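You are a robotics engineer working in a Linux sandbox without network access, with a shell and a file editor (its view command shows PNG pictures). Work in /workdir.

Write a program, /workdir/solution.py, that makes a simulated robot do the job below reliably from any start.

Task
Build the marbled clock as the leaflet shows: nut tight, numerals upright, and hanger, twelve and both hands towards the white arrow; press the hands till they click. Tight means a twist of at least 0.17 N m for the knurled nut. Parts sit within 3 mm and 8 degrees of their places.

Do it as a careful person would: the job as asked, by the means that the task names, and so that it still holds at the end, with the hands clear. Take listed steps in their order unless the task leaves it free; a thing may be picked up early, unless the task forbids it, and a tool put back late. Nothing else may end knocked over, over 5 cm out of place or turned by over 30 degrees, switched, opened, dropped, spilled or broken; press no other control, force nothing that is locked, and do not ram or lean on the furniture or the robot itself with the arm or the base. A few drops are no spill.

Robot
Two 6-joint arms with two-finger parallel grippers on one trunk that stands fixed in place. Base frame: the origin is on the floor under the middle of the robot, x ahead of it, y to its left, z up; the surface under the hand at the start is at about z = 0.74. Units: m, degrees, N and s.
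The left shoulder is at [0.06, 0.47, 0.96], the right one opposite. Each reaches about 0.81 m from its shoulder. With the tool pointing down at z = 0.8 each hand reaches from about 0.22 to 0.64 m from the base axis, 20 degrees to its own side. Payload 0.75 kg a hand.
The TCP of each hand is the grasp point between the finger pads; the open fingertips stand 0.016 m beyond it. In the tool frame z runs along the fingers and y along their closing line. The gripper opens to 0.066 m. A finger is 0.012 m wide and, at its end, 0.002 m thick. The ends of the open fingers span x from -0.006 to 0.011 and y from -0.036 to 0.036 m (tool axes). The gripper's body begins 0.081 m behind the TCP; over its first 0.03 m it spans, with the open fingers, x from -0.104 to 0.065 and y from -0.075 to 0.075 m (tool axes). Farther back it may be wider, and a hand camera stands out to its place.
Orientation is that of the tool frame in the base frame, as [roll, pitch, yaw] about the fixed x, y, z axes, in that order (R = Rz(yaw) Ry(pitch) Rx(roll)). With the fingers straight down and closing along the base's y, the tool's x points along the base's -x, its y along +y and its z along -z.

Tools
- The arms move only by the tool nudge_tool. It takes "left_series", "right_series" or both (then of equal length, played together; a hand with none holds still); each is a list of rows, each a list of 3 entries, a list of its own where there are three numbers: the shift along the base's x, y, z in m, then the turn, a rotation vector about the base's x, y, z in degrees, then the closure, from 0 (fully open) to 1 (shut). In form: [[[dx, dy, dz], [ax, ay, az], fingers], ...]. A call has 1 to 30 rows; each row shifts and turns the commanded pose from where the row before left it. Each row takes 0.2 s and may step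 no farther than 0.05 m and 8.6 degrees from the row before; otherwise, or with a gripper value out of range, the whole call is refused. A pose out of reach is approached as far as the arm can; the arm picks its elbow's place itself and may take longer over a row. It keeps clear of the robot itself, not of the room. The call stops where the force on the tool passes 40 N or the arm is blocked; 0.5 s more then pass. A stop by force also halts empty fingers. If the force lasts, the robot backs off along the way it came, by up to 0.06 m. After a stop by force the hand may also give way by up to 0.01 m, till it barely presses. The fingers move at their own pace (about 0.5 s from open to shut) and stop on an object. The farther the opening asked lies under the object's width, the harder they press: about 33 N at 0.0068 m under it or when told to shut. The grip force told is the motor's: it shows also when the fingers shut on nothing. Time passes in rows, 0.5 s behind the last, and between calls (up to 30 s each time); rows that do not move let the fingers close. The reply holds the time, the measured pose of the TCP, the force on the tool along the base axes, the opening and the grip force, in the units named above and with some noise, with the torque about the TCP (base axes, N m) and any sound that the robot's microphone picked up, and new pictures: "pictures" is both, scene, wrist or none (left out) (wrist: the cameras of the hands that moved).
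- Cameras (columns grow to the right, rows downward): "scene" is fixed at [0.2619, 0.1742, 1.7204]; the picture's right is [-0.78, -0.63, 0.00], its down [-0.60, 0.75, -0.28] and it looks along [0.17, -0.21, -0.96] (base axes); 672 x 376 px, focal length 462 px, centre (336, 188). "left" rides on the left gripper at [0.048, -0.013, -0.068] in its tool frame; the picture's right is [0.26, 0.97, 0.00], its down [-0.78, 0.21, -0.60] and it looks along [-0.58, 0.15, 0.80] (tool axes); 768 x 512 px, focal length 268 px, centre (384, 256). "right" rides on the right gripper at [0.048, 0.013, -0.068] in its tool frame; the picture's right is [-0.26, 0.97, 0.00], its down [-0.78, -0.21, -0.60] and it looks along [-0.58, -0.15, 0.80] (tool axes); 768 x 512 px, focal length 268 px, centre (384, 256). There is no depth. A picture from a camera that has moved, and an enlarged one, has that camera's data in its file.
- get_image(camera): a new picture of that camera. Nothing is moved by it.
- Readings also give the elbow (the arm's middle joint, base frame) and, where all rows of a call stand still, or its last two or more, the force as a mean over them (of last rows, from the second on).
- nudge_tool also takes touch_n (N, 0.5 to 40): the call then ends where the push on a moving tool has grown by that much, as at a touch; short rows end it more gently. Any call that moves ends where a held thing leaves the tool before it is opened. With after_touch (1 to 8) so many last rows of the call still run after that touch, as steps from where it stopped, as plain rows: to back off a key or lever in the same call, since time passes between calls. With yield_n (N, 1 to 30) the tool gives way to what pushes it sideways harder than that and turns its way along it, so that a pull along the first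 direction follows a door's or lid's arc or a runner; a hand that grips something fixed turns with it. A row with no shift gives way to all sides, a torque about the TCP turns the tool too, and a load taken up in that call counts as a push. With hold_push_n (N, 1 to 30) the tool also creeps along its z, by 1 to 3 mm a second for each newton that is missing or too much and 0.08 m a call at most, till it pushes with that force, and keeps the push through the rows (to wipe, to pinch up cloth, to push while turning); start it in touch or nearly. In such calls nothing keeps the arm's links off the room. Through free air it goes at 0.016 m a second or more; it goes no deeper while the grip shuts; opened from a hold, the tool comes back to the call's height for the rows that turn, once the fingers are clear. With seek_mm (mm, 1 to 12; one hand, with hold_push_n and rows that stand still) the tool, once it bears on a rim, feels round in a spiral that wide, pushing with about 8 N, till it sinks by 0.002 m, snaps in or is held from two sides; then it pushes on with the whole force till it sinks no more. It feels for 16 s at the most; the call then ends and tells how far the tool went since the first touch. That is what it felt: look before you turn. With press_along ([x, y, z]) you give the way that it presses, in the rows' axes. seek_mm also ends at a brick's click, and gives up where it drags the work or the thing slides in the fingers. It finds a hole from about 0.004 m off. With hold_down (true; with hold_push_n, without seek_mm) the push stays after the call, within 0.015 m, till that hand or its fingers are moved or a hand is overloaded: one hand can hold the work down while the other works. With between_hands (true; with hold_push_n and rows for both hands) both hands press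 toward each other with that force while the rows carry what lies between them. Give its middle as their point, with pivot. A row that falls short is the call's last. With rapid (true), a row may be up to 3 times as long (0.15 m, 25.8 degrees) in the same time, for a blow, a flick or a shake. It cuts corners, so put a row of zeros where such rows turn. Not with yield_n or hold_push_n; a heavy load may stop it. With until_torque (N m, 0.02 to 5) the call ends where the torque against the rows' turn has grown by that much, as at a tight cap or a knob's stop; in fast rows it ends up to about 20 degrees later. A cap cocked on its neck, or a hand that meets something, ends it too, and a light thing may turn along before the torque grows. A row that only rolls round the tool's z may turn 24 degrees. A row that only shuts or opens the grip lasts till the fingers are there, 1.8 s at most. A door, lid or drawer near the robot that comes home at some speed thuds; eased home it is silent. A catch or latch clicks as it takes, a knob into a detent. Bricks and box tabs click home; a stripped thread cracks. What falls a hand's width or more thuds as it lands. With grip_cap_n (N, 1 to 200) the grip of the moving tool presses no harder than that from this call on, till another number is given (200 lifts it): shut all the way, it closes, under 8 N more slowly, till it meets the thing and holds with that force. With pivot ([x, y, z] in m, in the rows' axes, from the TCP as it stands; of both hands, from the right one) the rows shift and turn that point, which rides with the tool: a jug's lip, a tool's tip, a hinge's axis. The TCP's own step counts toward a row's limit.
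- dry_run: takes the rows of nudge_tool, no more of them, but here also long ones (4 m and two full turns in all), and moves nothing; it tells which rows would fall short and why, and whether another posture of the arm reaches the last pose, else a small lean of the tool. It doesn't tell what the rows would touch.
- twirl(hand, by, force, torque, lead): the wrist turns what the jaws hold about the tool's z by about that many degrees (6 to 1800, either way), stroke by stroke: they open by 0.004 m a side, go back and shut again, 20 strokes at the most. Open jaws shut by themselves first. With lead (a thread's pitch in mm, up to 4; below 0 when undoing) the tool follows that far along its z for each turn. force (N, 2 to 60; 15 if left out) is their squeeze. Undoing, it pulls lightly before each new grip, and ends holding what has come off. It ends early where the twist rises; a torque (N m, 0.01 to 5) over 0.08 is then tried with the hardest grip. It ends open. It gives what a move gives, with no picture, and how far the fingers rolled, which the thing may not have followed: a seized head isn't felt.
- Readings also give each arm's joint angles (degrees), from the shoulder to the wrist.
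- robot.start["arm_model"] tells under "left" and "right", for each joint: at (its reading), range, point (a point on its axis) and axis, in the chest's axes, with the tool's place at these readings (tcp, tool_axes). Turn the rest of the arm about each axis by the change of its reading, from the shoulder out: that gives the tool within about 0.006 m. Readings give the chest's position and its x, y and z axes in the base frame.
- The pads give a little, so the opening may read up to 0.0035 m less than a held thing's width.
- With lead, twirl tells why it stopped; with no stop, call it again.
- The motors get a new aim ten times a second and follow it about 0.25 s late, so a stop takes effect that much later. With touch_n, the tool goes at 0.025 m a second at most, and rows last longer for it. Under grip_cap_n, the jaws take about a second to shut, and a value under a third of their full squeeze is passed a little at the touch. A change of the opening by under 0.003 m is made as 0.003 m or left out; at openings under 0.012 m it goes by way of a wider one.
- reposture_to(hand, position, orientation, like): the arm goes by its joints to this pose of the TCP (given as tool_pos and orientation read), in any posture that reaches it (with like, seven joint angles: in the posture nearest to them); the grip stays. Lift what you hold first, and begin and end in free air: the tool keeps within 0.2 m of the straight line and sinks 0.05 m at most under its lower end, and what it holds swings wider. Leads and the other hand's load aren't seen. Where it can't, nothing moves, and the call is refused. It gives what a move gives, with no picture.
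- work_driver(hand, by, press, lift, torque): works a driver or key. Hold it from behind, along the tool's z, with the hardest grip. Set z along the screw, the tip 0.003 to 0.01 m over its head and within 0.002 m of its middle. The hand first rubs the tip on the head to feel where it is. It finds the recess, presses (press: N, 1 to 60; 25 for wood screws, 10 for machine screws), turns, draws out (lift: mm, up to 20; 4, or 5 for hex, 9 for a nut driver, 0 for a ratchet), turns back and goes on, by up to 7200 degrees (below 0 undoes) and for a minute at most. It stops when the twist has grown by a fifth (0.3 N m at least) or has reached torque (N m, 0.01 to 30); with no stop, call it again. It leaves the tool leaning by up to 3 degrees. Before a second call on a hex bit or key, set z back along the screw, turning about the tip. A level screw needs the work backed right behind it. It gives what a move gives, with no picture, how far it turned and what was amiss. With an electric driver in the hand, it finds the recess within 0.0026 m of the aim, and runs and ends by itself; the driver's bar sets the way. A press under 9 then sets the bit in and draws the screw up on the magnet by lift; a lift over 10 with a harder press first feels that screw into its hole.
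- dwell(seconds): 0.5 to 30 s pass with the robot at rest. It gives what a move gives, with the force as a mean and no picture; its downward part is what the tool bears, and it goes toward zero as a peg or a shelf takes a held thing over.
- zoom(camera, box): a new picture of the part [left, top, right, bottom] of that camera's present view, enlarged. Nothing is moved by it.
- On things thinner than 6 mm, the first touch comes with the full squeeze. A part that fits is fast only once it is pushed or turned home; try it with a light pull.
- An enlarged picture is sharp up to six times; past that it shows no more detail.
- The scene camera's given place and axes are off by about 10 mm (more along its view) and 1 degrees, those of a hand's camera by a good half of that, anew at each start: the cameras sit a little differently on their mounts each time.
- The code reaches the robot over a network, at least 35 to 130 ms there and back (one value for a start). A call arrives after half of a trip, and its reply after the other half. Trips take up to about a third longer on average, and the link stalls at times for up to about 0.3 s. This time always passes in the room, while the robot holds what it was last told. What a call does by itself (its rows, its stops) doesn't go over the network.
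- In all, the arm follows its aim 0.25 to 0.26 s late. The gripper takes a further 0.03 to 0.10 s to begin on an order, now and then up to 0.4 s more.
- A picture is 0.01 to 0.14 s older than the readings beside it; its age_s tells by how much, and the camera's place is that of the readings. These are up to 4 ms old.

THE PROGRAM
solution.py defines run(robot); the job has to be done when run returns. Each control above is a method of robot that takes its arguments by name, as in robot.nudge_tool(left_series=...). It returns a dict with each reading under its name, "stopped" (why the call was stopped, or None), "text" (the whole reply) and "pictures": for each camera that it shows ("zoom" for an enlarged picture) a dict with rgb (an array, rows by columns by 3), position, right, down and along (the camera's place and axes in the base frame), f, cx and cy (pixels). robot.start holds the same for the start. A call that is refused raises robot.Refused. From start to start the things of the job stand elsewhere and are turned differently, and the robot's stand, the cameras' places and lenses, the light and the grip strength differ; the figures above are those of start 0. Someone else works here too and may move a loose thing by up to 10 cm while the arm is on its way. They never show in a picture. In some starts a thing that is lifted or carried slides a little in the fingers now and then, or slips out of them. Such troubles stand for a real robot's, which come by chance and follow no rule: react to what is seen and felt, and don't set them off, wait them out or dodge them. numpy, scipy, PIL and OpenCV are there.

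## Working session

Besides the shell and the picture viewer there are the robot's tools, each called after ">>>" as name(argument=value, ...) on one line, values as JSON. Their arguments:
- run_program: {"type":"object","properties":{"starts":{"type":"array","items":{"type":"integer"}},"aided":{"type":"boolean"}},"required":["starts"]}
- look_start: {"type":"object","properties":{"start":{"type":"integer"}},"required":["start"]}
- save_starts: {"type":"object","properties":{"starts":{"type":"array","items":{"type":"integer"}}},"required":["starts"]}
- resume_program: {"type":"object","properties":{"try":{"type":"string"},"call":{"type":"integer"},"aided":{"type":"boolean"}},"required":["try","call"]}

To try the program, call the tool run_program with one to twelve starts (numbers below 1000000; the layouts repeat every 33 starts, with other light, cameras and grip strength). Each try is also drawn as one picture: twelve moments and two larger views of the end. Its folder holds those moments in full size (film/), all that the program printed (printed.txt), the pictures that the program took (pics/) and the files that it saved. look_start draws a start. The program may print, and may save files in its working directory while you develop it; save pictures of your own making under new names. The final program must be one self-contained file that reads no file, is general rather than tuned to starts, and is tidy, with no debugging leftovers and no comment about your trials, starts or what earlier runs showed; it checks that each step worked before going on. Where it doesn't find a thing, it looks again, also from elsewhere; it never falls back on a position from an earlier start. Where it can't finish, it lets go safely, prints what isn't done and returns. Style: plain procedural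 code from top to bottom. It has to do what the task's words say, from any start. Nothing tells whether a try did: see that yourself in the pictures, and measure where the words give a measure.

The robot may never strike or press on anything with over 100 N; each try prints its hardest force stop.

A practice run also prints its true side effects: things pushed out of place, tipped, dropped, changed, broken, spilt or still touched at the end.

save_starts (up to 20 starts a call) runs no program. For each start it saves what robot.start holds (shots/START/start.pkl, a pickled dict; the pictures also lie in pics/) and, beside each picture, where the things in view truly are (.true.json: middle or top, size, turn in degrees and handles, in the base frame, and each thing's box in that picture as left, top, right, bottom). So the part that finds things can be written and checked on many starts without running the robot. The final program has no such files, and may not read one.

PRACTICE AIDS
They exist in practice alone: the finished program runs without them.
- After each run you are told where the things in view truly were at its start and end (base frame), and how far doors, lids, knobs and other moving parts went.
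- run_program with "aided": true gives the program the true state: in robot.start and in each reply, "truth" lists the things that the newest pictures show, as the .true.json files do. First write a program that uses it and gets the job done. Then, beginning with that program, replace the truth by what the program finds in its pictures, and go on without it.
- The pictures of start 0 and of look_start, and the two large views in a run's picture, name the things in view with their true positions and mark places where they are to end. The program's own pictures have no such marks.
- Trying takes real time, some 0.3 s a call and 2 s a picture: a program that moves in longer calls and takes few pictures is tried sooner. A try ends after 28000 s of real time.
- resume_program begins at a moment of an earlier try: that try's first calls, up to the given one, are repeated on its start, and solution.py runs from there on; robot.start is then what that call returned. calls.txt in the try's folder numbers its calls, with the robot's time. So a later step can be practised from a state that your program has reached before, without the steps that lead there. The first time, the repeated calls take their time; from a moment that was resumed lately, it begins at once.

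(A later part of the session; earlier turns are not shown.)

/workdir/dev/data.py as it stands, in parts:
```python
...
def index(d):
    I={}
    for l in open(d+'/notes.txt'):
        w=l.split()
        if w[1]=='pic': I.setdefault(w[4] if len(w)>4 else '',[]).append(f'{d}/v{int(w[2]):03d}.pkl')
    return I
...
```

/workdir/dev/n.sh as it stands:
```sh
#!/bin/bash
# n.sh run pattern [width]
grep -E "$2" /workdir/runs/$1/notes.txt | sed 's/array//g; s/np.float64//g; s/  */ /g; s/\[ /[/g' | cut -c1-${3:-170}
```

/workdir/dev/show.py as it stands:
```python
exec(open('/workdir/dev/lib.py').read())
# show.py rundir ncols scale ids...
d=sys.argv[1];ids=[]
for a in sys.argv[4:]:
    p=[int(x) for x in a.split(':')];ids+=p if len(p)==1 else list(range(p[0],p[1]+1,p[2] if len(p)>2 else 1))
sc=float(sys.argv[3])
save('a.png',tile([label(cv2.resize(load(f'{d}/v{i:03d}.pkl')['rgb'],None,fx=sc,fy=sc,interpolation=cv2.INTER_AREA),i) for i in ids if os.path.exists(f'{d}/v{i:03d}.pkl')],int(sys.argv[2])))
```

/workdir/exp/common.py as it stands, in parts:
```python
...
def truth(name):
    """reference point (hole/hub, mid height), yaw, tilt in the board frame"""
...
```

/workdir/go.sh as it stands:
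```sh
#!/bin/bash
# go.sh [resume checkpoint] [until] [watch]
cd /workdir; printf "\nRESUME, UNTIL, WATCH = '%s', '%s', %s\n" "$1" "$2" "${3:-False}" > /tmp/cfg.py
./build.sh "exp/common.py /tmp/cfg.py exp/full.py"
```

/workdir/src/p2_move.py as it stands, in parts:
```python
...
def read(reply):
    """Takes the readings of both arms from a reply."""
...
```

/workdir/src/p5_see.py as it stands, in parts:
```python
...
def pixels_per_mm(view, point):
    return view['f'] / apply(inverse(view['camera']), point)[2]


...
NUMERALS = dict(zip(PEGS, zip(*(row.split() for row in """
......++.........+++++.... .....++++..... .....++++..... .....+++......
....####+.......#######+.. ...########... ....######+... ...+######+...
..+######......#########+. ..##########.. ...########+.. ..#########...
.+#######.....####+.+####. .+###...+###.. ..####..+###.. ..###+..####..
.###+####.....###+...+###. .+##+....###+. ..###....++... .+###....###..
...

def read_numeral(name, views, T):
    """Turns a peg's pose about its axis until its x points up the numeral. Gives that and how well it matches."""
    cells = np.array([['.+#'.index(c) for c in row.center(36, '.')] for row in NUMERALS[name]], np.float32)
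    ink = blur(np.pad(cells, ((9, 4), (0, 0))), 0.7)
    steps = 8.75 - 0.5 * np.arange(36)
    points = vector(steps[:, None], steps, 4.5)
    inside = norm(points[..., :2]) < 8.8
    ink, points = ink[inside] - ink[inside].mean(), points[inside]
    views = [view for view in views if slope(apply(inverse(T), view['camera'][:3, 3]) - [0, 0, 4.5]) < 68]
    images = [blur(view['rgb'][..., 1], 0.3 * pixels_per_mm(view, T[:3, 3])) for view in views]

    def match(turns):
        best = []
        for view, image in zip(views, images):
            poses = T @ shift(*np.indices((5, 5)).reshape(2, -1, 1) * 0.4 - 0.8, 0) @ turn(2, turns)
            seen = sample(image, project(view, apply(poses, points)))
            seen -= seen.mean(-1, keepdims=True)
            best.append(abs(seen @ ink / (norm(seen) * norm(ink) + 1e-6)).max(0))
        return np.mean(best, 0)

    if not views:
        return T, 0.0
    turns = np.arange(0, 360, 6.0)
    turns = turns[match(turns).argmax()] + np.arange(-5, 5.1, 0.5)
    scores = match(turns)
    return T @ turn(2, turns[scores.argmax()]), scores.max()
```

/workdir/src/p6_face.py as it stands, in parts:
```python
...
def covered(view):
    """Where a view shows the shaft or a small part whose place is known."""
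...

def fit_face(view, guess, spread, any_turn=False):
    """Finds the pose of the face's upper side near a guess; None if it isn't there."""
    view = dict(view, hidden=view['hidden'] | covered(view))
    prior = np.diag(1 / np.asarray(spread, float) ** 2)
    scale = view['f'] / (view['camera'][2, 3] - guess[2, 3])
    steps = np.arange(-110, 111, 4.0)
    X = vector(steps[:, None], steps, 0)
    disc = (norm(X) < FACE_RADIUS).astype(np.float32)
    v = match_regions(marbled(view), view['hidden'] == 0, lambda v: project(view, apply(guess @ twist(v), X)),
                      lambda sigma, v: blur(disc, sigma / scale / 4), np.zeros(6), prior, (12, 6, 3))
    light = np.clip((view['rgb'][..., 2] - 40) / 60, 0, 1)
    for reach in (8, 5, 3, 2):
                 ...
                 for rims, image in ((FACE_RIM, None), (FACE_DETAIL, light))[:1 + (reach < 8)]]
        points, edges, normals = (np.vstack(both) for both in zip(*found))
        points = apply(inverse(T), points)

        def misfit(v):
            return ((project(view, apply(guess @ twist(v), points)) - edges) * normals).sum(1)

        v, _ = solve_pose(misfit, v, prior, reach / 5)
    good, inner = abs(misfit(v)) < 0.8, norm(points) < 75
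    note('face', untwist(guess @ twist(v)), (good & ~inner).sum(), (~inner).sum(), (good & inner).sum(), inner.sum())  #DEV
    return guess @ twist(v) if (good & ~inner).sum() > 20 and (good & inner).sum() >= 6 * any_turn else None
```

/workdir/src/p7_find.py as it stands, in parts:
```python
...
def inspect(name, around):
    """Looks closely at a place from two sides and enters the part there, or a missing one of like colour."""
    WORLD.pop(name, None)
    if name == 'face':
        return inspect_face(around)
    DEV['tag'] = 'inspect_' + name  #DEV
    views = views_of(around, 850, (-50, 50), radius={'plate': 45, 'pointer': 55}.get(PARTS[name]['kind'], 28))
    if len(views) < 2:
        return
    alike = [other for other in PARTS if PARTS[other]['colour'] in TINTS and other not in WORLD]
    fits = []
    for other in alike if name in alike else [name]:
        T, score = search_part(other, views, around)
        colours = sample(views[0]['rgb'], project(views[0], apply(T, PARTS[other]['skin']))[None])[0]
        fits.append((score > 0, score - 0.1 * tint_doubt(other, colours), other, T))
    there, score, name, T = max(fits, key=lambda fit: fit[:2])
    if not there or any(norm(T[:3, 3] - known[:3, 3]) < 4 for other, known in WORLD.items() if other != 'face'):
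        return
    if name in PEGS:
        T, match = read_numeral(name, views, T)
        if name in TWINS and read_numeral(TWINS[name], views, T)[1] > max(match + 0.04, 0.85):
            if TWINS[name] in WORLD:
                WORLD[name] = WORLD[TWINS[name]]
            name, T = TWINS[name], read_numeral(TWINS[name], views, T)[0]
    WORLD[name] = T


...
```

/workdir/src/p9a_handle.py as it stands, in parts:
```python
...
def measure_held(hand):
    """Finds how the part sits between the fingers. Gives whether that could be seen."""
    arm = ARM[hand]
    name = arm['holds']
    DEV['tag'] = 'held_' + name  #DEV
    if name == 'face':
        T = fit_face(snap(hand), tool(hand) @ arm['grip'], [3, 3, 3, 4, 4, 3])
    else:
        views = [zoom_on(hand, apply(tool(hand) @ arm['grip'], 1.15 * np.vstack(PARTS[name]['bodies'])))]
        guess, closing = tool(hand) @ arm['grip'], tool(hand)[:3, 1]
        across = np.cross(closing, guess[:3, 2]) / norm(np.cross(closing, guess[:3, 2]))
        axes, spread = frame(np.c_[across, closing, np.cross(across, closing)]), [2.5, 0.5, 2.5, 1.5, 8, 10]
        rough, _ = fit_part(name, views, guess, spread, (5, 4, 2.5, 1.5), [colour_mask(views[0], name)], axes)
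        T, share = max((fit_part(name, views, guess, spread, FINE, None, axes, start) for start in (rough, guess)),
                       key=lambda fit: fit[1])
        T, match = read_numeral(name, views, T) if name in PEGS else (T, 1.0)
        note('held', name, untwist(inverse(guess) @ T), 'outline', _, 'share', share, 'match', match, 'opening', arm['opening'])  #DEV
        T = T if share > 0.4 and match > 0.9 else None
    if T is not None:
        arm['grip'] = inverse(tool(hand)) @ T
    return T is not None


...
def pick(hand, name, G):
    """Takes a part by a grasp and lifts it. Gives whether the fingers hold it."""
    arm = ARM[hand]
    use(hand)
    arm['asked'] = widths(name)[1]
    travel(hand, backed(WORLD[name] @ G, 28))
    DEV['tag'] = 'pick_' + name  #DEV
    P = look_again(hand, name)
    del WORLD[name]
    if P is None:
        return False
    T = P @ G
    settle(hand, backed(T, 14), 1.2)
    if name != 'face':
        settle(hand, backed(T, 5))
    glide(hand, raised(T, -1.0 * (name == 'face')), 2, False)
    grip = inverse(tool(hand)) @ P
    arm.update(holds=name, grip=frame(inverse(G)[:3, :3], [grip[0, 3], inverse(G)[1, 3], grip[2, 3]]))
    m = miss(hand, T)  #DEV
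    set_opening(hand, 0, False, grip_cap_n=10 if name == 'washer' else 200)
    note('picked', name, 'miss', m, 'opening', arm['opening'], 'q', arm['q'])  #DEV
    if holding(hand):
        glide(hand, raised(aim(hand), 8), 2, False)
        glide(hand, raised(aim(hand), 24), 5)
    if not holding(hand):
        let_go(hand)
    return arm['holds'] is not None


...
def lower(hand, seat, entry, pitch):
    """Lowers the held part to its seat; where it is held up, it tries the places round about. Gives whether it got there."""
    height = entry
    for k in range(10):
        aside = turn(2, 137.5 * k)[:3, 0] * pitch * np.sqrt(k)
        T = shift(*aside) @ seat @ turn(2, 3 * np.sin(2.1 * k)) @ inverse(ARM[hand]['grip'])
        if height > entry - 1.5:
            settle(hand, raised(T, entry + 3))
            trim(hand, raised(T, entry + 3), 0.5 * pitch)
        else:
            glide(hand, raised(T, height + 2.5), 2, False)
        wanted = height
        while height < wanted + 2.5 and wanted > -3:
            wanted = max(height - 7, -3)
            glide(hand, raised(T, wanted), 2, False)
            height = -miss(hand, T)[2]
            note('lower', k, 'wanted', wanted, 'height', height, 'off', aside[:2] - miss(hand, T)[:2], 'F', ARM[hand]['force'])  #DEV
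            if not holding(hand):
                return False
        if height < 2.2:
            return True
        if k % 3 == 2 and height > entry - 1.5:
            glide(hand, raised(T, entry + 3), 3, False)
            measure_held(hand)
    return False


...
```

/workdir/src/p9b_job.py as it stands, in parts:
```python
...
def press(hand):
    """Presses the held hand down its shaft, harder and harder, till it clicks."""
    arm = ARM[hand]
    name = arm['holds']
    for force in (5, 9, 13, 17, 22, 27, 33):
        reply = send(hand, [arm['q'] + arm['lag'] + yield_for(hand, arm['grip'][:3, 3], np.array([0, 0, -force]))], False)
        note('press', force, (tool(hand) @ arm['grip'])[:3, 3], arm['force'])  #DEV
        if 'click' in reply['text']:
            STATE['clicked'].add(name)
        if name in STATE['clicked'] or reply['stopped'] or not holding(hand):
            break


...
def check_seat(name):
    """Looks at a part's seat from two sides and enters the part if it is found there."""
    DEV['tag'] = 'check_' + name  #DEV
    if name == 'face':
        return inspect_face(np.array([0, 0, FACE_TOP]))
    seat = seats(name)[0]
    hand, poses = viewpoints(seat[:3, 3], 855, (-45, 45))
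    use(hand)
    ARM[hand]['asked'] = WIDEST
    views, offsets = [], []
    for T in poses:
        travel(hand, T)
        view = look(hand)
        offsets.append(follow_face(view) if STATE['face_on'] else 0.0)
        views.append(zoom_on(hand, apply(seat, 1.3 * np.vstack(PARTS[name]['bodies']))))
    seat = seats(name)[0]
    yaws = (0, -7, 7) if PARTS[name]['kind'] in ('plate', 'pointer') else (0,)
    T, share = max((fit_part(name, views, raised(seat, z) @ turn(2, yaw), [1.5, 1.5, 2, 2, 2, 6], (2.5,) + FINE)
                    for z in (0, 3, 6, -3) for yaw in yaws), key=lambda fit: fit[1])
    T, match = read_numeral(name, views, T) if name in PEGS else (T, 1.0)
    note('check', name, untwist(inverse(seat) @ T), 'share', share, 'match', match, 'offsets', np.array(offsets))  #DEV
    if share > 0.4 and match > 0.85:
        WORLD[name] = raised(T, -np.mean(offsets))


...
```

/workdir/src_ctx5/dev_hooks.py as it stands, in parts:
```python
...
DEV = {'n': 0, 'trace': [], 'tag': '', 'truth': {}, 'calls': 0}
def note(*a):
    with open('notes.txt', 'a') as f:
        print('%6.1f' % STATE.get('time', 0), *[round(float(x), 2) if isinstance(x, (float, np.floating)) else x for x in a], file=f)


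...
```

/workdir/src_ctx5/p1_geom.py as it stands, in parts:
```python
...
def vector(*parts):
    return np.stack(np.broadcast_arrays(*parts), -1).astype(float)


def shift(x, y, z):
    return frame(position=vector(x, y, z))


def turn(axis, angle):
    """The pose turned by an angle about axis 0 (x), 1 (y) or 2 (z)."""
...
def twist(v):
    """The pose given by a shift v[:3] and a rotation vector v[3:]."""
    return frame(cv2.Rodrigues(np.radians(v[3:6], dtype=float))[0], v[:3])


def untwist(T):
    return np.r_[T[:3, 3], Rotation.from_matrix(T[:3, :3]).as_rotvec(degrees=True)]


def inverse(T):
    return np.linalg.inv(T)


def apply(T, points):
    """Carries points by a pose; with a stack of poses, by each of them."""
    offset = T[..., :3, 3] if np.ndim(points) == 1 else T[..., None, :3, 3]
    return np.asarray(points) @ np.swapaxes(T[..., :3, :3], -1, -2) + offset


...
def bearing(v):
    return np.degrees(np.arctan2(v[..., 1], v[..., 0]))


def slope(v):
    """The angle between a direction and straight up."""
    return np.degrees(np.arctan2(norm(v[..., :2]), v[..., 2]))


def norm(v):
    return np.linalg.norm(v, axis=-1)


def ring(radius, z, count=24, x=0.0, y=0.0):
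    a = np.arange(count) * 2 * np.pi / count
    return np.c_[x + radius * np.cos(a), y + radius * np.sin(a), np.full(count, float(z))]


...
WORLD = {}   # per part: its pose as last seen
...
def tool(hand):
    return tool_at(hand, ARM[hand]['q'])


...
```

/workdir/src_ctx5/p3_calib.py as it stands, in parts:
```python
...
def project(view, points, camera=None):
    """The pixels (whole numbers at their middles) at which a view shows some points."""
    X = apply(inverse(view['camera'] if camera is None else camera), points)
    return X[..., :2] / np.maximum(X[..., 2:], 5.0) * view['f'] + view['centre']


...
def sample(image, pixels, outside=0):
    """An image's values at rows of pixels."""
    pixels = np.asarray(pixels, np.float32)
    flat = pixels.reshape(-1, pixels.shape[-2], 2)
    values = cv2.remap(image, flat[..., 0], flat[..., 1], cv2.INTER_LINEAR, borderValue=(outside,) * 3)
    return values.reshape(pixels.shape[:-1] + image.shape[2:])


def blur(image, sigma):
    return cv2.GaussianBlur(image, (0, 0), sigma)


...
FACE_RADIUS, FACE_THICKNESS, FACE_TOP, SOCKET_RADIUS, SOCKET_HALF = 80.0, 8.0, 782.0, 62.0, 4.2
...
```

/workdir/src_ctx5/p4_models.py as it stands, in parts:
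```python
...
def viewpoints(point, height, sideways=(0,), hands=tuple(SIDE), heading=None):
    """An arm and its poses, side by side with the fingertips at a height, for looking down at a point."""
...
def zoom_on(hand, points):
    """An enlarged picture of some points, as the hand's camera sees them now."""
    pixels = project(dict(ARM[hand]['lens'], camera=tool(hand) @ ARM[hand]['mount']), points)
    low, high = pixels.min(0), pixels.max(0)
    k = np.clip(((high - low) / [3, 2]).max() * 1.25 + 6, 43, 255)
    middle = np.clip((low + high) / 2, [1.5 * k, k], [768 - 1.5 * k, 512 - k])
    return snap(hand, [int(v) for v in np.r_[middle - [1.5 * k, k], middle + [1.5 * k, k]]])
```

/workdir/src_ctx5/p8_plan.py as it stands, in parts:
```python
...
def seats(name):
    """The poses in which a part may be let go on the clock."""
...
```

```bash
cd /workdir && python3 - <<'EOF'
import re
s=open('src/p5_see.py').read()
a=s.index('def read_numeral')
s=s[:a]+'''def read_numeral(name, views, T):
    """Turns a peg's pose about its axis until its x points up the numeral. Gives that and how well it matches."""
    views = [view for view in views if slope(apply(inverse(T), view['camera'][:3, 3]) - [0, 0, 4.5]) < 68]
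    if not views:
        return T, 0.0
    images = [np.log(blur(view['rgb'][..., 1], 0.3 * pixels_per_mm(view, T[:3, 3])) + 10) for view in views]
    steps = 8.75 - 0.5 * np.arange(36)
    grid = vector(steps[:, None], steps, 4.5)
    inside = norm(grid[..., :2]) < 8.8
    x, y, _ = grid[inside].T
    shades = np.linalg.qr(np.array([x ** i * y ** j for i in range(4) for j in range(4 - i)]).T)[0]

    def detail(values):
        values = values - values @ shades @ shades.T
        return values / (norm(values)[..., None] + 1e-6)

    cells = np.array([['.+#'.index(c) for c in row.center(36, '.')] for row in NUMERALS[name]], np.float32)
    ink = detail(blur(np.pad(cells, ((9, 4), (0, 0))), 0.7)[inside])

    def match(turns):
        points = apply(T @ shift(*np.indices((5, 5)).reshape(2, -1, 1) * 0.4 - 0.8, 0) @ turn(2, turns), grid[inside])
        return np.mean([abs(detail(sample(image, project(view, points))) @ ink).max(0)
                        for view, image in zip(views, images)], 0)

    turns = np.arange(0, 360, 6.0)
    turns = turns[match(turns).argmax()] + np.arange(-5, 5.1, 0.5)
    scores = match(turns)
    return T @ turn(2, turns[scores.argmax()]), scores.max()
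'''
open('src/p5_see.py','w').write(s)
EOF
sed -i 's/max(match + 0.04, 0.85)/max(match + 0.1, 0.8)/' src/p7_find.py
sed -i 's/share > 0.4 and match > 0.9 else/share > 0.4 and match > 0.8 else/' src/p9a_handle.py
sed -i 's/share > 0.4 and match > 0.85:/share > 0.4 and match > 0.8:/' src/p9b_job.py
dev/n.sh 027_start12 'lower|STEP|REPLY|BEHIND' 110; echo; dev/n.sh 027_start3 'lower|STEP|REPLY|BEHIND' 110 | head -70
```

```text
 211.0 lower 0 wanted 31.5 height 31.19 off [0.38 -1.24] F [-1.4 -3.1 2.9]
 212.4 lower 0 wanted 24.19 height 23.93 off [0.66 -0.17] F [-5. -8.1 3.6]
 213.9 lower 0 wanted 16.93 height 22.15 off [1.07 0.93] F [-1.4 -0.8 8.3]
 216.9 lower 1 wanted 15.15 height 13.94 off [-1. -0.22] F [-2.4 -3.6 3.5]
 218.6 lower 1 wanted 6.94 height 5.35 off [-0.98 -0.87] F [-4.1 -6.2 3.6]
 220.2 lower 1 wanted -1.65 height 1.82 off [0.54 0.52] F [0.3 2.8 7.8]
 230.4 STEP hanger True
 265.7 lower 0 wanted 29.5 height 31.25 off [0.5 1.11] F [1.9 0.9 4.3]
 266.9 lower 0 wanted 24.25 height 26.06 off [-0.32 0.63] F [3.3 3.9 4.4]
 268.1 lower 0 wanted 19.06 height 21.2 off [-0.51 0.56] F [1.5 0.2 4.7]
 269.9 lower 0 wanted 14.2 height 21.12 off [0.17 1.05] F [-5.7 -5.8 9.1]
 273.2 lower 1 wanted 14.12 height 21.11 off [-0.67 2.12] F [-4.6 -4.9 8.3]
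 276.6 lower 2 wanted 14.11 height 20.57 off [-0.42 -1.85] F [-4.3 -5.5 8.8]
 279.9 lower 3 wanted 13.57 height 20.52 off [0.96 2.49] F [-4.5 -5.9 9.6]
 283.4 lower 4 wanted 13.52 height 20.4 off [-1.7 0.6] F [-2.3 -2. 5.7]
 287.1 lower 5 wanted 13.4 height 14.94 off [0.45 0.32] F [0.3 -0.2 4. ]
 288.3 lower 5 wanted 7.94 height 9.8 off [0.91 0.14] F [2.2 1.8 3.2]
 289.6 lower 5 wanted 2.8 height 5.12 off [1.08 -0.12] F [0.4 1.6 4.1]
 290.8 lower 5 wanted -1.88 height 0.73 off [1.05 -0.3 ] F [3.3 3.3 3.1]
 300.2 STEP washer True
 328.8 lower 0 wanted 26.5 height 25.86 off [0.36 0.92] F [0.6 -1.4 3.2]
 330.2 lower 0 wanted 18.86 height 16.89 off [0.13 2.22] F [-0.6 0.2 2.1]
 331.9 lower 0 wanted 9.89 height 7.25 off [0.15 2.05] F [0.3 0. 3. ]
 333.5 lower 0 wanted 0.25 height 1.13 off [0.88 1.78] F [-2.4 2.8 4. ]
 334.6 lower 0 wanted -3 height 0.49 off [1.46 1.29] F [-2.1 3.1 6.9]
 341.6 STEP face True
 377.7 lower 0 wanted 13.0 height 14.74 off [0.35 -0.44] F [1.2 2.9 2.8]
 378.9 lower 0 wanted 7.74 height 8.92 off [0.13 -1.22] F [-1.5 -0.9 3.4]
 380.2 lower 0 wanted 1.92 height 6.66 off [0.97 -0.66] F [-3.6 -4.6 6.8]
 383.3 lower 1 wanted -0.34 height 5.87 off [-0.57 0.72] F [-5.8 -5.5 7.7]
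 386.6 lower 2 wanted -1.13 height 1.61 off [-1.76 -0.17] F [-3.3 -3. 3.7]
 396.1 STEP nut True
 756.8 STEP tight True
 799.9 lower 0 wanted 0.0 height 1.21 off [0.84 -0.76] F [-4.3 -2.6 4. ]
 800.9 lower 0 wanted -3 height 1.12 off [1.24 -0.01] F [-1.9 -0.5 5.2]
 809.8 STEP twelve True
 837.7 lower 0 wanted 0.0 height 0.74 off [0.38 -1. ] F [1.1 1. 5.5]
 838.8 lower 0 wanted -3 height 0.29 off [0.65 -0.56] F [-1.6 -1.1 8.7]
 848.7 STEP three True
1061.2 lower 0 wanted 0.0 height 7.19 off [2.05 1.71] F [-7.6 -8.2 8.7]
1067.4 lower 1 wanted 0.19 height 7.33 off [0.67 2.3 ] F [-3.4 -6.9 9.4]
1075.9 lower 2 wanted 0.33 height 4.28 off [0.25 -0.76] F [0. -0.5 5.2]
1079.0 lower 3 wanted -2.72 height 2.61 off [0.54 -0.07] F [-3.2 -4.7 8.8]
1082.2 lower 4 wanted -3 height 2.65 off [0.18 -1.36] F [-2.8 -3.5 7.4]
1085.5 lower 5 wanted -3 height 2.53 off [0.69 -0.02] F [0.1 -1.1 9.5]
1088.8 lower 6 wanted -3 height 7.23 off [0.66 4.52] F [-4.6 -5.8 12.9]
1096.7 lower 7 wanted 0.23 height 3.09 off [-0.07 -1.4 ] F [-6.8 -7.1 2.8]
1099.7 lower 8 wanted -3 height 2.47 off [0.82 -0.07] F [0.7 -3.4 13.1]
1102.8 lower 9 wanted -3 height 2.56 off [-0.27 -0.39] F [-4.9 -8.2 11.4]
1112.4 STEP six True
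1436.7 lower 0 wanted 0.0 height 7.65 off [0.34 -1.43] F [3.6 -2.8 10.3]
1445.6 lower 1 wanted 0.65 height 7.87 off [0.12 1.2 ] F [-6.5 4.2 8.5]
1449.2 lower 2 wanted 0.87 height 7.59 off [1.04 -2.15] F [-7.9 7. 10.4]
1457.0 lower 3 wanted 0.59 height 3.15 off [0.98 0.36] F [-0.9 1.6 3.6]
1460.1 lower 4 wanted -3 height 2.15 off [0.99 0.14] F [-0.8 2.1 5.8]
1476.3 STEP nine False

 214.7 lower 0 wanted 31.5 height 29.38 off [-0.72 -1.6 ] F [-4.4 -7.7 2.5]
 216.3 lower 0 wanted 22.38 height 21.11 off [-0.45 -0.27] F [0.8 -0.4 3.5]
 217.8 lower 0 wanted 14.11 height 10.48 off [-0.87 -1.57] F [-8.2 -19.1 2.7]
 219.6 lower 0 wanted 3.48 height 1.7 off [-0.23 -0.4 ] F [-10. -18.7 2.9]
 221.0 lower 0 wanted -3 height 1.31 off [0.49 0.73] F [-12.1 -21. 6.4]
 231.3 STEP hanger True
 256.6 lower 0 wanted 29.5 height 31.57 off [0.69 0.35] F [2. 1.9 4.6]
 257.8 lower 0 wanted 24.57 height 26.34 off [-2.21 0.64] F [0.9 3.4 2.2]
 258.9 lower 0 wanted 19.34 height 23.36 off [-2. 0.97] F [0.4 2.1 3.1]
 261.9 lower 1 wanted 16.36 height 22.09 off [-1.88 1.69] F [-0.6 0.1 5. ]
 265.1 lower 2 wanted 15.09 height 21.56 off [0.61 -0.89] F [-0.1 -1.2 6.7]
 268.3 lower 3 wanted 14.56 height 21.6 off [1.4 2.51] F [-1.9 -2.3 7.4]
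 271.6 lower 4 wanted 14.6 height 21.77 off [-0.86 0.5 ] F [1.5 3.5 7.5]
 275.0 lower 5 wanted 14.77 height 20.37 off [1.51 -0.07] F [2.3 3.4 5.4]
 278.4 lower 6 wanted 13.37 height 21.59 off [0.41 2.89] F [0. -1. 7.6]
 281.9 lower 7 wanted 14.59 height 21.67 off [-1.51 -0.63] F [-5.3 -7.4 5.6]
 285.3 lower 8 wanted 14.67 height 20.29 off [2.73 1.86] F [-4.1 -6.2 8. ]
 288.6 lower 9 wanted 13.29 height 17.88 off [-0.72 0.36] F [-0.8 -5.5 4.4]
 297.4 STEP washer True
 370.8 lower 0 wanted 26.5 height 26.78 off [-0.56 0.27] F [0.6 -0.5 2.7]
 372.2 lower 0 wanted 19.78 height 20.1 off [0.27 -0.16] F [2. -1. 3.2]
 373.5 lower 0 wanted 13.1 height 14.71 off [1.06 -0.16] F [-0.9 1. 5.2]
 374.7 lower 0 wanted 7.71 height 11.29 off [1.8 0.09] F [-1.7 1.3 4.8]
 377.8 lower 1 wanted 4.29 height 4.7 off [0.51 1.6 ] F [1.8 -1.2 2.7]
 379.2 lower 1 wanted -2.3 height 1.23 off [1.49 0.92] F [-0.8 -1.3 5.2]
 385.4 STEP face True
 428.0 lower 0 wanted 13.0 height 14.33 off [0.77 0.03] F [-1.6 0.3 2.9]
 429.2 lower 0 wanted 7.33 height 8.26 off [1.09 -0.48] F [0.1 -2.7 3.3]
 430.5 lower 0 wanted 1.26 height 6.54 off [1.52 -0.83] F [1.2 -2.3 6. ]
 433.5 lower 1 wanted -0.46 height 1.45 off [0.26 1.4 ] F [0.4 0.5 4.6]
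 434.5 lower 1 wanted -3 height 1.34 off [0.63 1.04] F [-0.1 1.6 7.7]
 443.7 STEP nut True
 754.8 STEP tight True
 834.7 lower 0 wanted 0.0 height 6.71 off [0.97 -1.88] F [1.6 -0.2 6. ]
 837.5 lower 1 wanted -0.29 height 6.86 off [-1.86 -0.89] F [-7.4 7. 6.5]
 846.2 lower 2 wanted -0.14 height 6.55 off [-0.02 0.26] F [-9.7 11.3 11.3]
 856.1 lower 3 wanted -0.45 height 6.74 off [2.98 0.67] F [1. -1.2 6.9]
 863.2 lower 4 wanted -0.26 height 6.84 off [0.49 -2.25] F [-10.2 11.4 5.1]
 871.3 lower 5 wanted -0.16 height 6.71 off [4.41 -2.97] F [-10.6 12.3 5.5]
 880.9 lower 6 wanted -0.29 height 5.59 off [0.62 2.31] F [-1.6 2.4 5.1]
 885.4 lower 7 wanted -1.41 height 6.76 off [-0.52 -4.24] F [-7.6 8.3 9.5]
 889.2 lower 8 wanted -0.24 height 6.45 off [2.81 0.86] F [-6.7 7.6 7.7]
 898.2 lower 9 wanted -0.55 height 6.91 off [-1.89 0.67] F [1.5 -0.8 8.5]
 942.1 lower 0 wanted 0.0 height 1.86 off [0.97 -0.11] F [-1.6 -0.4 6.5]
 943.0 lower 0 wanted -3 height 1.54 off [1.94 -0.2 ] F [-3.8 3.5 10.1]
 951.3 STEP twelve True
1266.7 lower 0 wanted 0.0 height 6.7 off [1.79 -1.2 ] F [-15.9 17.5 6.9]
1275.2 lower 1 wanted -0.3 height 6.5 off [1.08 -0.7 ] F [-14.8 16.5 7.4]
1283.5 lower 2 wanted -0.5 height 6.44 off [1.02 -2.66] F [-11.8 11.7 9.6]
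1293.4 lower 3 wanted -0.56 height 2.69 off [1.75 -0. ] F [-12.3 11.3 4.4]
1296.4 lower 4 wanted -3 height 2.36 off [0.37 -0.12] F [-4.7 6.3 9. ]
1299.3 lower 5 wanted -3 height 1.98 off [1.17 -0.28] F [-6.8 7.1 10.2]
1308.8 STEP three True
1613.6 lower 0 wanted 0.0 height 5.82 off [-1.75 -0.51] F [-5.2 -9.8 8.4]
1619.0 lower 1 wanted -1.18 height -0.74 off [-0.06 -0.39] F [0.4 -2.9 4.4]
1619.8 lower 1 wanted -3 height -1.1 off [-0.12 0.04] F [2.7 4. 5.2]
1628.8 STEP six True
1934.7 lower 0 wanted 0.0 height 7.2 off [0.72 -1.82] F [-4.8 4.5 13.4]
1939.0 lower 1 wanted 0.2 height 7.4 off [0.69 -0.98] F [-7.2 6.2 7.7]
1942.3 lower 2 wanted 0.4 height 7.46 off [2.66 -3.56] F [-6.4 4. 9.4]
1949.2 lower 3 wanted 0.46 height 1.37 off [2.13 -0.05] F [1.5 -1. 3.9]
1950.2 lower 3 wanted -3 height 1.1 off [2.36 -0.27] F [-3.6 4.2 8.6]
1964.8 STEP nine False
```

```bash
cd /workdir && python3 - <<'EOF'
s=open('src/p6_face.py').read()
a=s.index("    good, inner = abs(misfit(v))")
s=s[:a]+'''    T, radii = guess @ twist(v), norm(points)[abs(misfit(v)) < 0.8]
    sockets_seen = (abs(radii - SOCKET_RADIUS) < 8).sum() >= 6
    note('face', untwist(T), (radii > 75).sum(), (abs(radii - SOCKET_RADIUS) < 8).sum(), len(points))  #DEV
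    if (radii > 75).sum() < 18 or any_turn and not sockets_seen:
        return None
    return T if sockets_seen else T @ turn(2, bearing((inverse(T) @ expected)[:3, 0]))
'''
s=s.replace('''def fit_face(view, guess, spread, any_turn=False):
    """Finds the pose of the face's upper side near a guess; None if it isn't there."""
    view = dict(view, hidden=view['hidden'] | covered(view))
''','''def fit_face(view, expected, spread, any_turn=False):
    """Finds the pose of the face's upper side near where it is expected; None if it isn't there."""
    view, guess = dict(view, hidden=view['hidden'] | covered(view)), expected
''')
open('src/p6_face.py','w').write(s)
s=open('src/p9b_job.py').read()
s=s.replace('''    seat = seats(name)[0]
    hand, poses = viewpoints(seat[:3, 3], 855, (-45, 45))
''','''    seat = WORLD[name] = seats(name)[0]
    hand, poses = viewpoints(seat[:3, 3], 855, (-45, 45))
''').replace('''    seat = seats(name)[0]
    yaws =''','''    del WORLD[name]
    seat = seats(name)[0]
    yaws =''')
s=s.replace("        note('press', force, (tool(hand) @ arm['grip'])[:3, 3], arm['force'])  #DEV\n",
"        if DEV.get('watch'): zoom_on(hand, ring(22, 800)); note('truth', truth(name))  #DEV\n        note('press', force, (tool(hand) @ arm['grip'])[:3, 3], arm['force'])  #DEV\n")
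open('src/p9b_job.py','w').write(s)
s=open('src/p9a_handle.py').read()
s=s.replace("        if height < 2.2:\n","        if height < min(2.2 + 0.7 * k, 3.6):\n")
open('src/p9a_handle.py','w').write(s)
EOF
cat exp/common.py; ./go.sh /workdir/runs/027_start12/cp_six.pkl "" True
```

```text
NAMES = {'hanger': 'clock hanger', 'washer': 'rubber washer', 'face': 'marbled clock face', 'nut': 'knurled nut', 'hour': 'hour hand', 'minute': 'minute hand',
         'twelve': 'numeral twelve peg', 'three': 'numeral three peg', 'six': 'numeral six peg', 'nine': 'numeral nine peg', 'movement': 'clock movement'}
BACK = {'hanger': 14, 'hour': 12, 'minute': 21}


def start_number():
    import os
    return int(os.getcwd().split('start')[-1].split('_')[0])


def truth(name):
    """reference point (hole/hub, mid height), yaw, tilt in the board frame"""
    ns = {}
    exec(open('/workdir/dev/layouts.py').read(), ns)
    c = ns['layout'](start_number())[1]
    t = DEV['truth'][NAMES[name]]
    yaw = wrap(t['yaw'] + 90)
    p = np.array(t['centre']) * 1000 - [*c, 0] - BACK.get(name, 0) * turn(2, yaw)[:3, 0]
    return p, yaw, t['tilt']


def centre(name):
    ns = {}
    exec(open('/workdir/dev/layouts.py').read(), ns)
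    return np.array(DEV['truth'][NAMES[name]]['centre']) * 1000 - [*ns['layout'](start_number())[1], 0]
```

>>> resume_program(try="027_start12", call=856, aided=true)

```text
start 12: the program ran to its end; ended at 1973 s after 717 calls; force stops 0; side effects: none; picture: runs/028_start12/film.png
truly, at the start (base frame, m): clock hanger middle [0.555, -0.135, 0.761], turned -90.0 degrees; rubber washer middle [0.555, -0.2, 0.761], turned 90.0 degrees; marbled clock face middle [0.45, 0.205, 0.786], turned -65.0 degrees; numeral twelve peg middle [0.607, -0.205, 0.76], turned -166.0 degrees; numeral three peg middle [0.431, -0.236, 0.76], turned -59.0 degrees; numeral six peg middle [0.351, -0.062, 0.76], turned -75.0 degrees; numeral nine peg middle [0.315, 0.062, 0.76], turned -50.0 degrees; knurled nut middle [0.507, -0.282, 0.756], turned 81.0 degrees; hour hand middle [0.338, 0.136, 0.756], turned 113.0 degrees; minute hand middle [0.361, -0.219, 0.757], turned 102.0 degrees; clock movement middle [0.45, 0.0, 0.78], turned -90.0 degrees; green lesson board middle [0.45, 0.0, 0.761], turned -90.0 degrees; thin pin middle [0.336, 0.385, 0.774], turned 90.0 degrees; thick pin middle [0.374, 0.386, 0.774], turned 90.0 degrees; thick pin middle [0.415, 0.386, 0.774], turned 90.0 degrees; thick pin middle [0.335, 0.424, 0.774], turned 90.0 degrees
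truly, at the end (base frame, m): marbled clock face middle [0.451, -0.013, 0.79], turned -105.0 degrees; numeral twelve peg middle [0.51, -0.03, 0.795], turned -105.0 degrees; numeral three peg middle [0.435, -0.073, 0.795], turned -105.0 degrees; numeral six peg middle [0.391, 0.003, 0.795], turned -105.0 degrees; numeral nine peg middle [0.467, 0.046, 0.795], turned -105.0 degrees; knurled nut middle [0.45, -0.014, 0.798], turned 118.0 degrees; hour hand middle [0.462, -0.013, 0.809], turned -89.0 degrees; minute hand middle [0.361, -0.22, 0.757], turned 102.0 degrees; thin pin middle [0.416, 0.425, 0.774], turned 90.0 degrees; thin pin middle [0.455, 0.426, 0.774], turned 90.0 degrees; thick pin middle [0.335, 0.424, 0.774], turned 90.0 degrees; guide peg middle [0.374, 0.425, 0.765], turned 90.0 degrees; thin pin middle [0.336, 0.385, 0.774], turned 90.0 degrees; thick pin middle [0.374, 0.386, 0.774], turned 90.0 degrees; thick pin middle [0.415, 0.386, 0.774], turned 90.0 degrees; folded paint shirt middle [0.43, -0.435, 0.771], turned -89.0 degrees
failed hour
```

```bash
cd /workdir && dev/n.sh 028_start12 'lower|STEP|REPLY|BEHIND|press|truth|check |held |again |picked|targets|plan|search|CHECKP' 150 | grep -v ' pic ' | head -70
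```

```text
1112.4 plan nine left total 0.76 rest 0.03 lean 15.0 G [-6.23 0. 12.54] [-0. -1. 0.]
1124.1 again nine [-0.24 0.24 0.61 -0.18 0.15 -0.04] 1.0 0.94
1133.3 picked nine miss [0.45 1.01 -0.64] opening 19.6 q [65.4 42.15 82.95 -17.29 58.29 -65.26]
1136.3 held nine [1.18 0.03 0.46 -1.19 0.51 -0.04] outline 1.0 share 0.84 match 0.97 opening 19.6
1136.3 targets nine direct 0.05 staged 6.11 True
1141.0 held nine [-0.02 -0.01 -0.11 -0.64 0.08 0.52] outline 1.0 share 0.79 match 0.95 opening 19.6
1147.5 lower 0 wanted 0.0 height 7.16 off [1.25 -1.93] F [1.6 -3. 9.1]
1156.5 lower 1 wanted 0.16 height 6.16 off [-0.45 1.16] F [-3.6 5.1 8.6]
1165.6 lower 2 wanted -0.84 height 7.24 off [1.96 -3.36] F [-8.4 11.3 7.7]
1167.1 held nine [-0.03 -0.01 0.35 0.12 1.95 0.19] outline 1.0 share 0.83 match 0.95 opening 19.6
1175.1 lower 3 wanted 0.24 height 6.32 off [1.32 1.23] F [-1.5 -1.1 10.4]
1183.9 lower 4 wanted -0.68 height 6.99 off [0.2 -2.59] F [-7.2 8.7 7.9]
1189.4 lower 5 wanted -0.01 height 7.23 off [3.02 -3.14] F [-5.2 5.2 6.6]
1190.8 held nine [-0.14 -0.03 0.27 0.2 1.1 0.58] outline 1.0 share 0.84 match 0.95 opening 19.6
1199.9 lower 6 wanted 0.23 height 1.32 off [-1.47 1.84] F [-0.4 0.8 3.4]
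1201.0 lower 6 wanted -3 height 0.62 off [-1.16 1.94] F [-3.5 4.8 6.2]
1210.0 check nine [-2.08 -0.26 0.69 -0.05 -0.88 0.21] share 0.83 match 0.97 offsets [0.2 0.34]
1210.0 STEP nine True
1210.0 CHECKPOINT nine call 944
1210.0 plan hour left total 2.31 rest 2.29 lean 25.01 G [-7.7 1.36 12.33] [-0.17 -0.98 0. ]
1223.2 again hour [0.06 -0.95 0.01 -1.36 0.47 0.18] 0.99 0.69
1229.0 picked hour miss [-0.18 -0.46 -0.46] opening 15.7 q [39.81 44.72 82.81 19.63 70.14 43.81]
1232.1 held hour [-0.17 -0.02 0.69 -0.29 0.14 1.14] outline 0.98 share 0.74 match 1.0 opening 15.7
1232.1 targets hour direct 2.1 staged 8.35 True
1245.4 held hour [-0.02 -0.03 -0.37 -0.34 0.18 0.19] outline 0.96 share 0.89 match 1.0 opening 15.7
1252.0 lower 0 wanted 6.5 height 8.96 off [-0.52 0.75] F [0.1 0.6 5.2]
1253.3 lower 0 wanted 1.96 height 8.62 off [0.5 -0.3] F [2.9 -3.2 8.9]
1256.6 lower 1 wanted 1.62 height 3.71 off [-0.17 1.67] F [-1.4 4.3 4. ]
1257.8 lower 1 wanted -3 height 1.01 off [-0.05 1.69] F [-1.3 2.1 5.7]
1257.8 CHECKPOINT hour_on call 970
1258.7 truth (([-0.97, 0.16, 798. ]), 4.0, 1)
1258.7 press 5 [-1.3 0.18 798.53] [8.8 -12.5 6.3]
1259.7 truth (([-0.69, 0.3 , 798. ]), 13.0, 2)
1259.7 press 9 [-2.13 0.56 798.29] [7. -6. 9.1]
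1260.9 REPLY left None ['heard: snap']
1260.9 truth (([-0.59, 0.89, 797. ]), 15.0, 2)
1260.9 press 13 [-2.34 0.95 797.18] [8.9 -5.1 10. ]
1261.9 truth (([-0.59, 0.89, 797. ]), 15.0, 2)
1261.9 press 17 [-3.87 0.64 795.84] [10.7 -8.1 13.4]
1262.9 truth (([-0.59, 0.89, 797. ]), 15.0, 2)
1262.9 press 22 [-4.54 0.5 795.42] [7.1 -3.4 19.3]
1263.9 truth (([-0.59, 0.89, 797. ]), 15.0, 3)
1263.9 press 27 [-5.42 0.45 795.25] [14.4 -12.1 24.3]
1264.9 truth (([-0.59, 0.89, 797. ]), 15.0, 2)
1264.9 press 33 [-7.21 -0.12 795.09] [11.6 -9. 28.8]
1274.3 check hour [-0.46 -0.85 -0.45 -0.32 0.17 14.4 ] share 0.79 match 1.0 offsets [0.09 0.28]
1274.3 plan hour left total 4.68 rest 2.37 lean 24.9 G [-7.35 2.67 12.33] [-0.34 -0.94 0. ]
1279.3 again hour [-0.28 0.2 0.42 -0.01 -0.11 0.11] 0.87 0.94
1288.6 picked hour miss [0.87 0.72 -2.71] opening 14.9 q [57.44 50.16 62.15 -24.47 52.5 -115.4 ]
1291.7 held hour [-0.18 -0.03 0.67 -0.35 -0.43 0.77] outline 0.99 share 0.94 match 1.0 opening 14.9
1291.7 targets hour direct 2.03 staged 8.32 True
1295.5 held hour [0.01 -0.01 -0.06 0.03 -0.02 0.01] outline 1.0 share 0.94 match 1.0 opening 14.9
1302.2 lower 0 wanted 6.5 height 10.96 off [0.77 -1.32] F [1.1 -0.9 3.8]
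1305.3 lower 1 wanted 3.96 height 10.93 off [0.94 0.51] F [-5. 7.8 6.6]
1308.6 lower 2 wanted 3.93 height 11.21 off [1.98 -2.39] F [0.5 -0.9 4.8]
1312.1 lower 3 wanted 4.21 height 10.89 off [2.39 1.06] F [-3.5 5.6 5.2]
1315.4 lower 4 wanted 3.89 height 11.02 off [-0.64 -0.76] F [-4.6 7.5 5.8]
1318.9 lower 5 wanted 4.02 height 11.01 off [3.15 -3.15] F [-0.1 -0.1 6.2]
1322.3 lower 6 wanted 4.01 height 11.03 off [2.28 1.55] F [0.9 0.2 5. ]
1325.8 lower 7 wanted 4.03 height 10.91 off [0.92 -1.55] F [-7.8 11.4 7.3]
1329.3 lower 8 wanted 3.91 height 10.82 off [3.56 -1.01] F [0.8 -0.9 5.3]
1332.8 lower 9 wanted 3.82 height 11.02 off [-0.41 0.84] F [-4.5 8.2 6.5]
1341.8 check hour [-0.08 0.11 10.25 0.25 -0.15 1.02] share 0.52 match 1.0 offsets [-0.06 1.85]
1341.8 plan hour left total 4.56 rest 2.28 lean 25.11 G [-7.7 1.36 12.33] [-0.17 -0.98 0. ]
1346.6 again hour [-0.84 -0.16 1.9 -0.38 -0.07 0.15] 0.86 0.95
1356.2 picked hour miss [0.2 0.4 -2.58] opening 15.7 q [57.53 48.4 63.39 -23.85 51.83 -119.2 ]
1359.2 held hour [0.85 -0.22 0.96 -0. 0.09 0.16] outline 0.86 share 0.91 match 1.0 opening 15.7
1359.2 targets hour direct 2.1 staged 8.34 True
1360.5 held hour [0.01 0.01 0.08 -0.05 0.11 -0. ] outline 0.99 share 0.93 match 1.0 opening 15.7
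1368.1 lower 0 wanted 6.5 height 10.93 off [0.34 -0.36] F [-2.4 3. 4.5]
```

View /workdir/runs/028_start12/film.png

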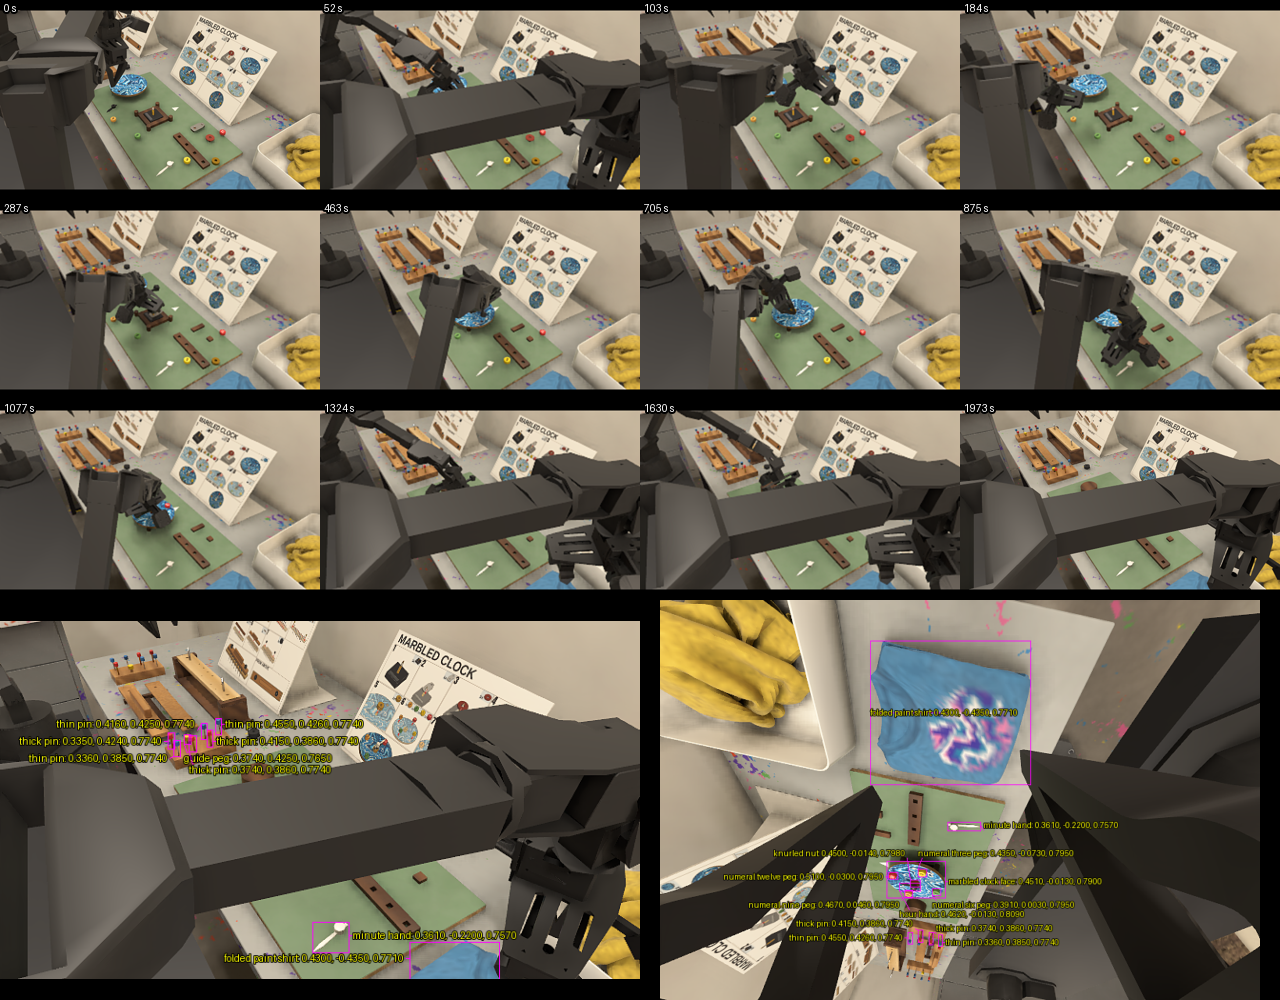

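```bash
cd /workdir && dev/n.sh 028_start12 '^(113[6-9]|114[0-1]|120[5-9]|1210|124|125|126)' 130 | grep -E 'pic|face|calib' | head -50; python3 dev/show.py runs/028_start12 4 0.45 7 8 21:30
```

```text
1136.3 pic 3 left held_nine
1141.0 pic 4 left over_nine
1141.0 face [-0.46 1.14 781.59 -0.1 0.15 -1.39] 43 4 66
1141.0 pic 5 left held_nine
1207.6 pic 8 left check_nine
1207.6 calib left 129 0.91 [-0.55 -0.07 0.03 -0.07 0.06 -0.01] 0.39
1207.6 face [0.3 0.28 782.2 0. 0.04 -3.46] 72 0 80
1207.6 pic 9 left check_nine
1210.0 pic 10 left check_nine
1210.0 calib left 78 0.9 [0.28 0.01 0.2 -0.09 0.02 -0.01] 0.54
1210.0 face [-0.03 0.34 782.34 -0.15 0.07 -3.46] 46 0 54
1210.0 pic 11 left check_nine
1245.4 pic 15 left over_hour
1245.4 calib left 69 0.94 [0. -0.25 -0.39 -0.09 0.11 -0.02] 1.15
1245.4 face [-0.04 0.32 782.08 -0.06 0.02 -3.46] 59 0 65
1245.4 pic 16 left held_hour
1258.7 pic 17 left held_hour
1259.7 pic 18 left held_hour
1260.9 pic 19 left held_hour
1261.9 pic 20 left held_hour
1262.9 pic 21 left held_hour
1263.9 pic 22 left held_hour
1264.9 pic 23 left held_hour
```

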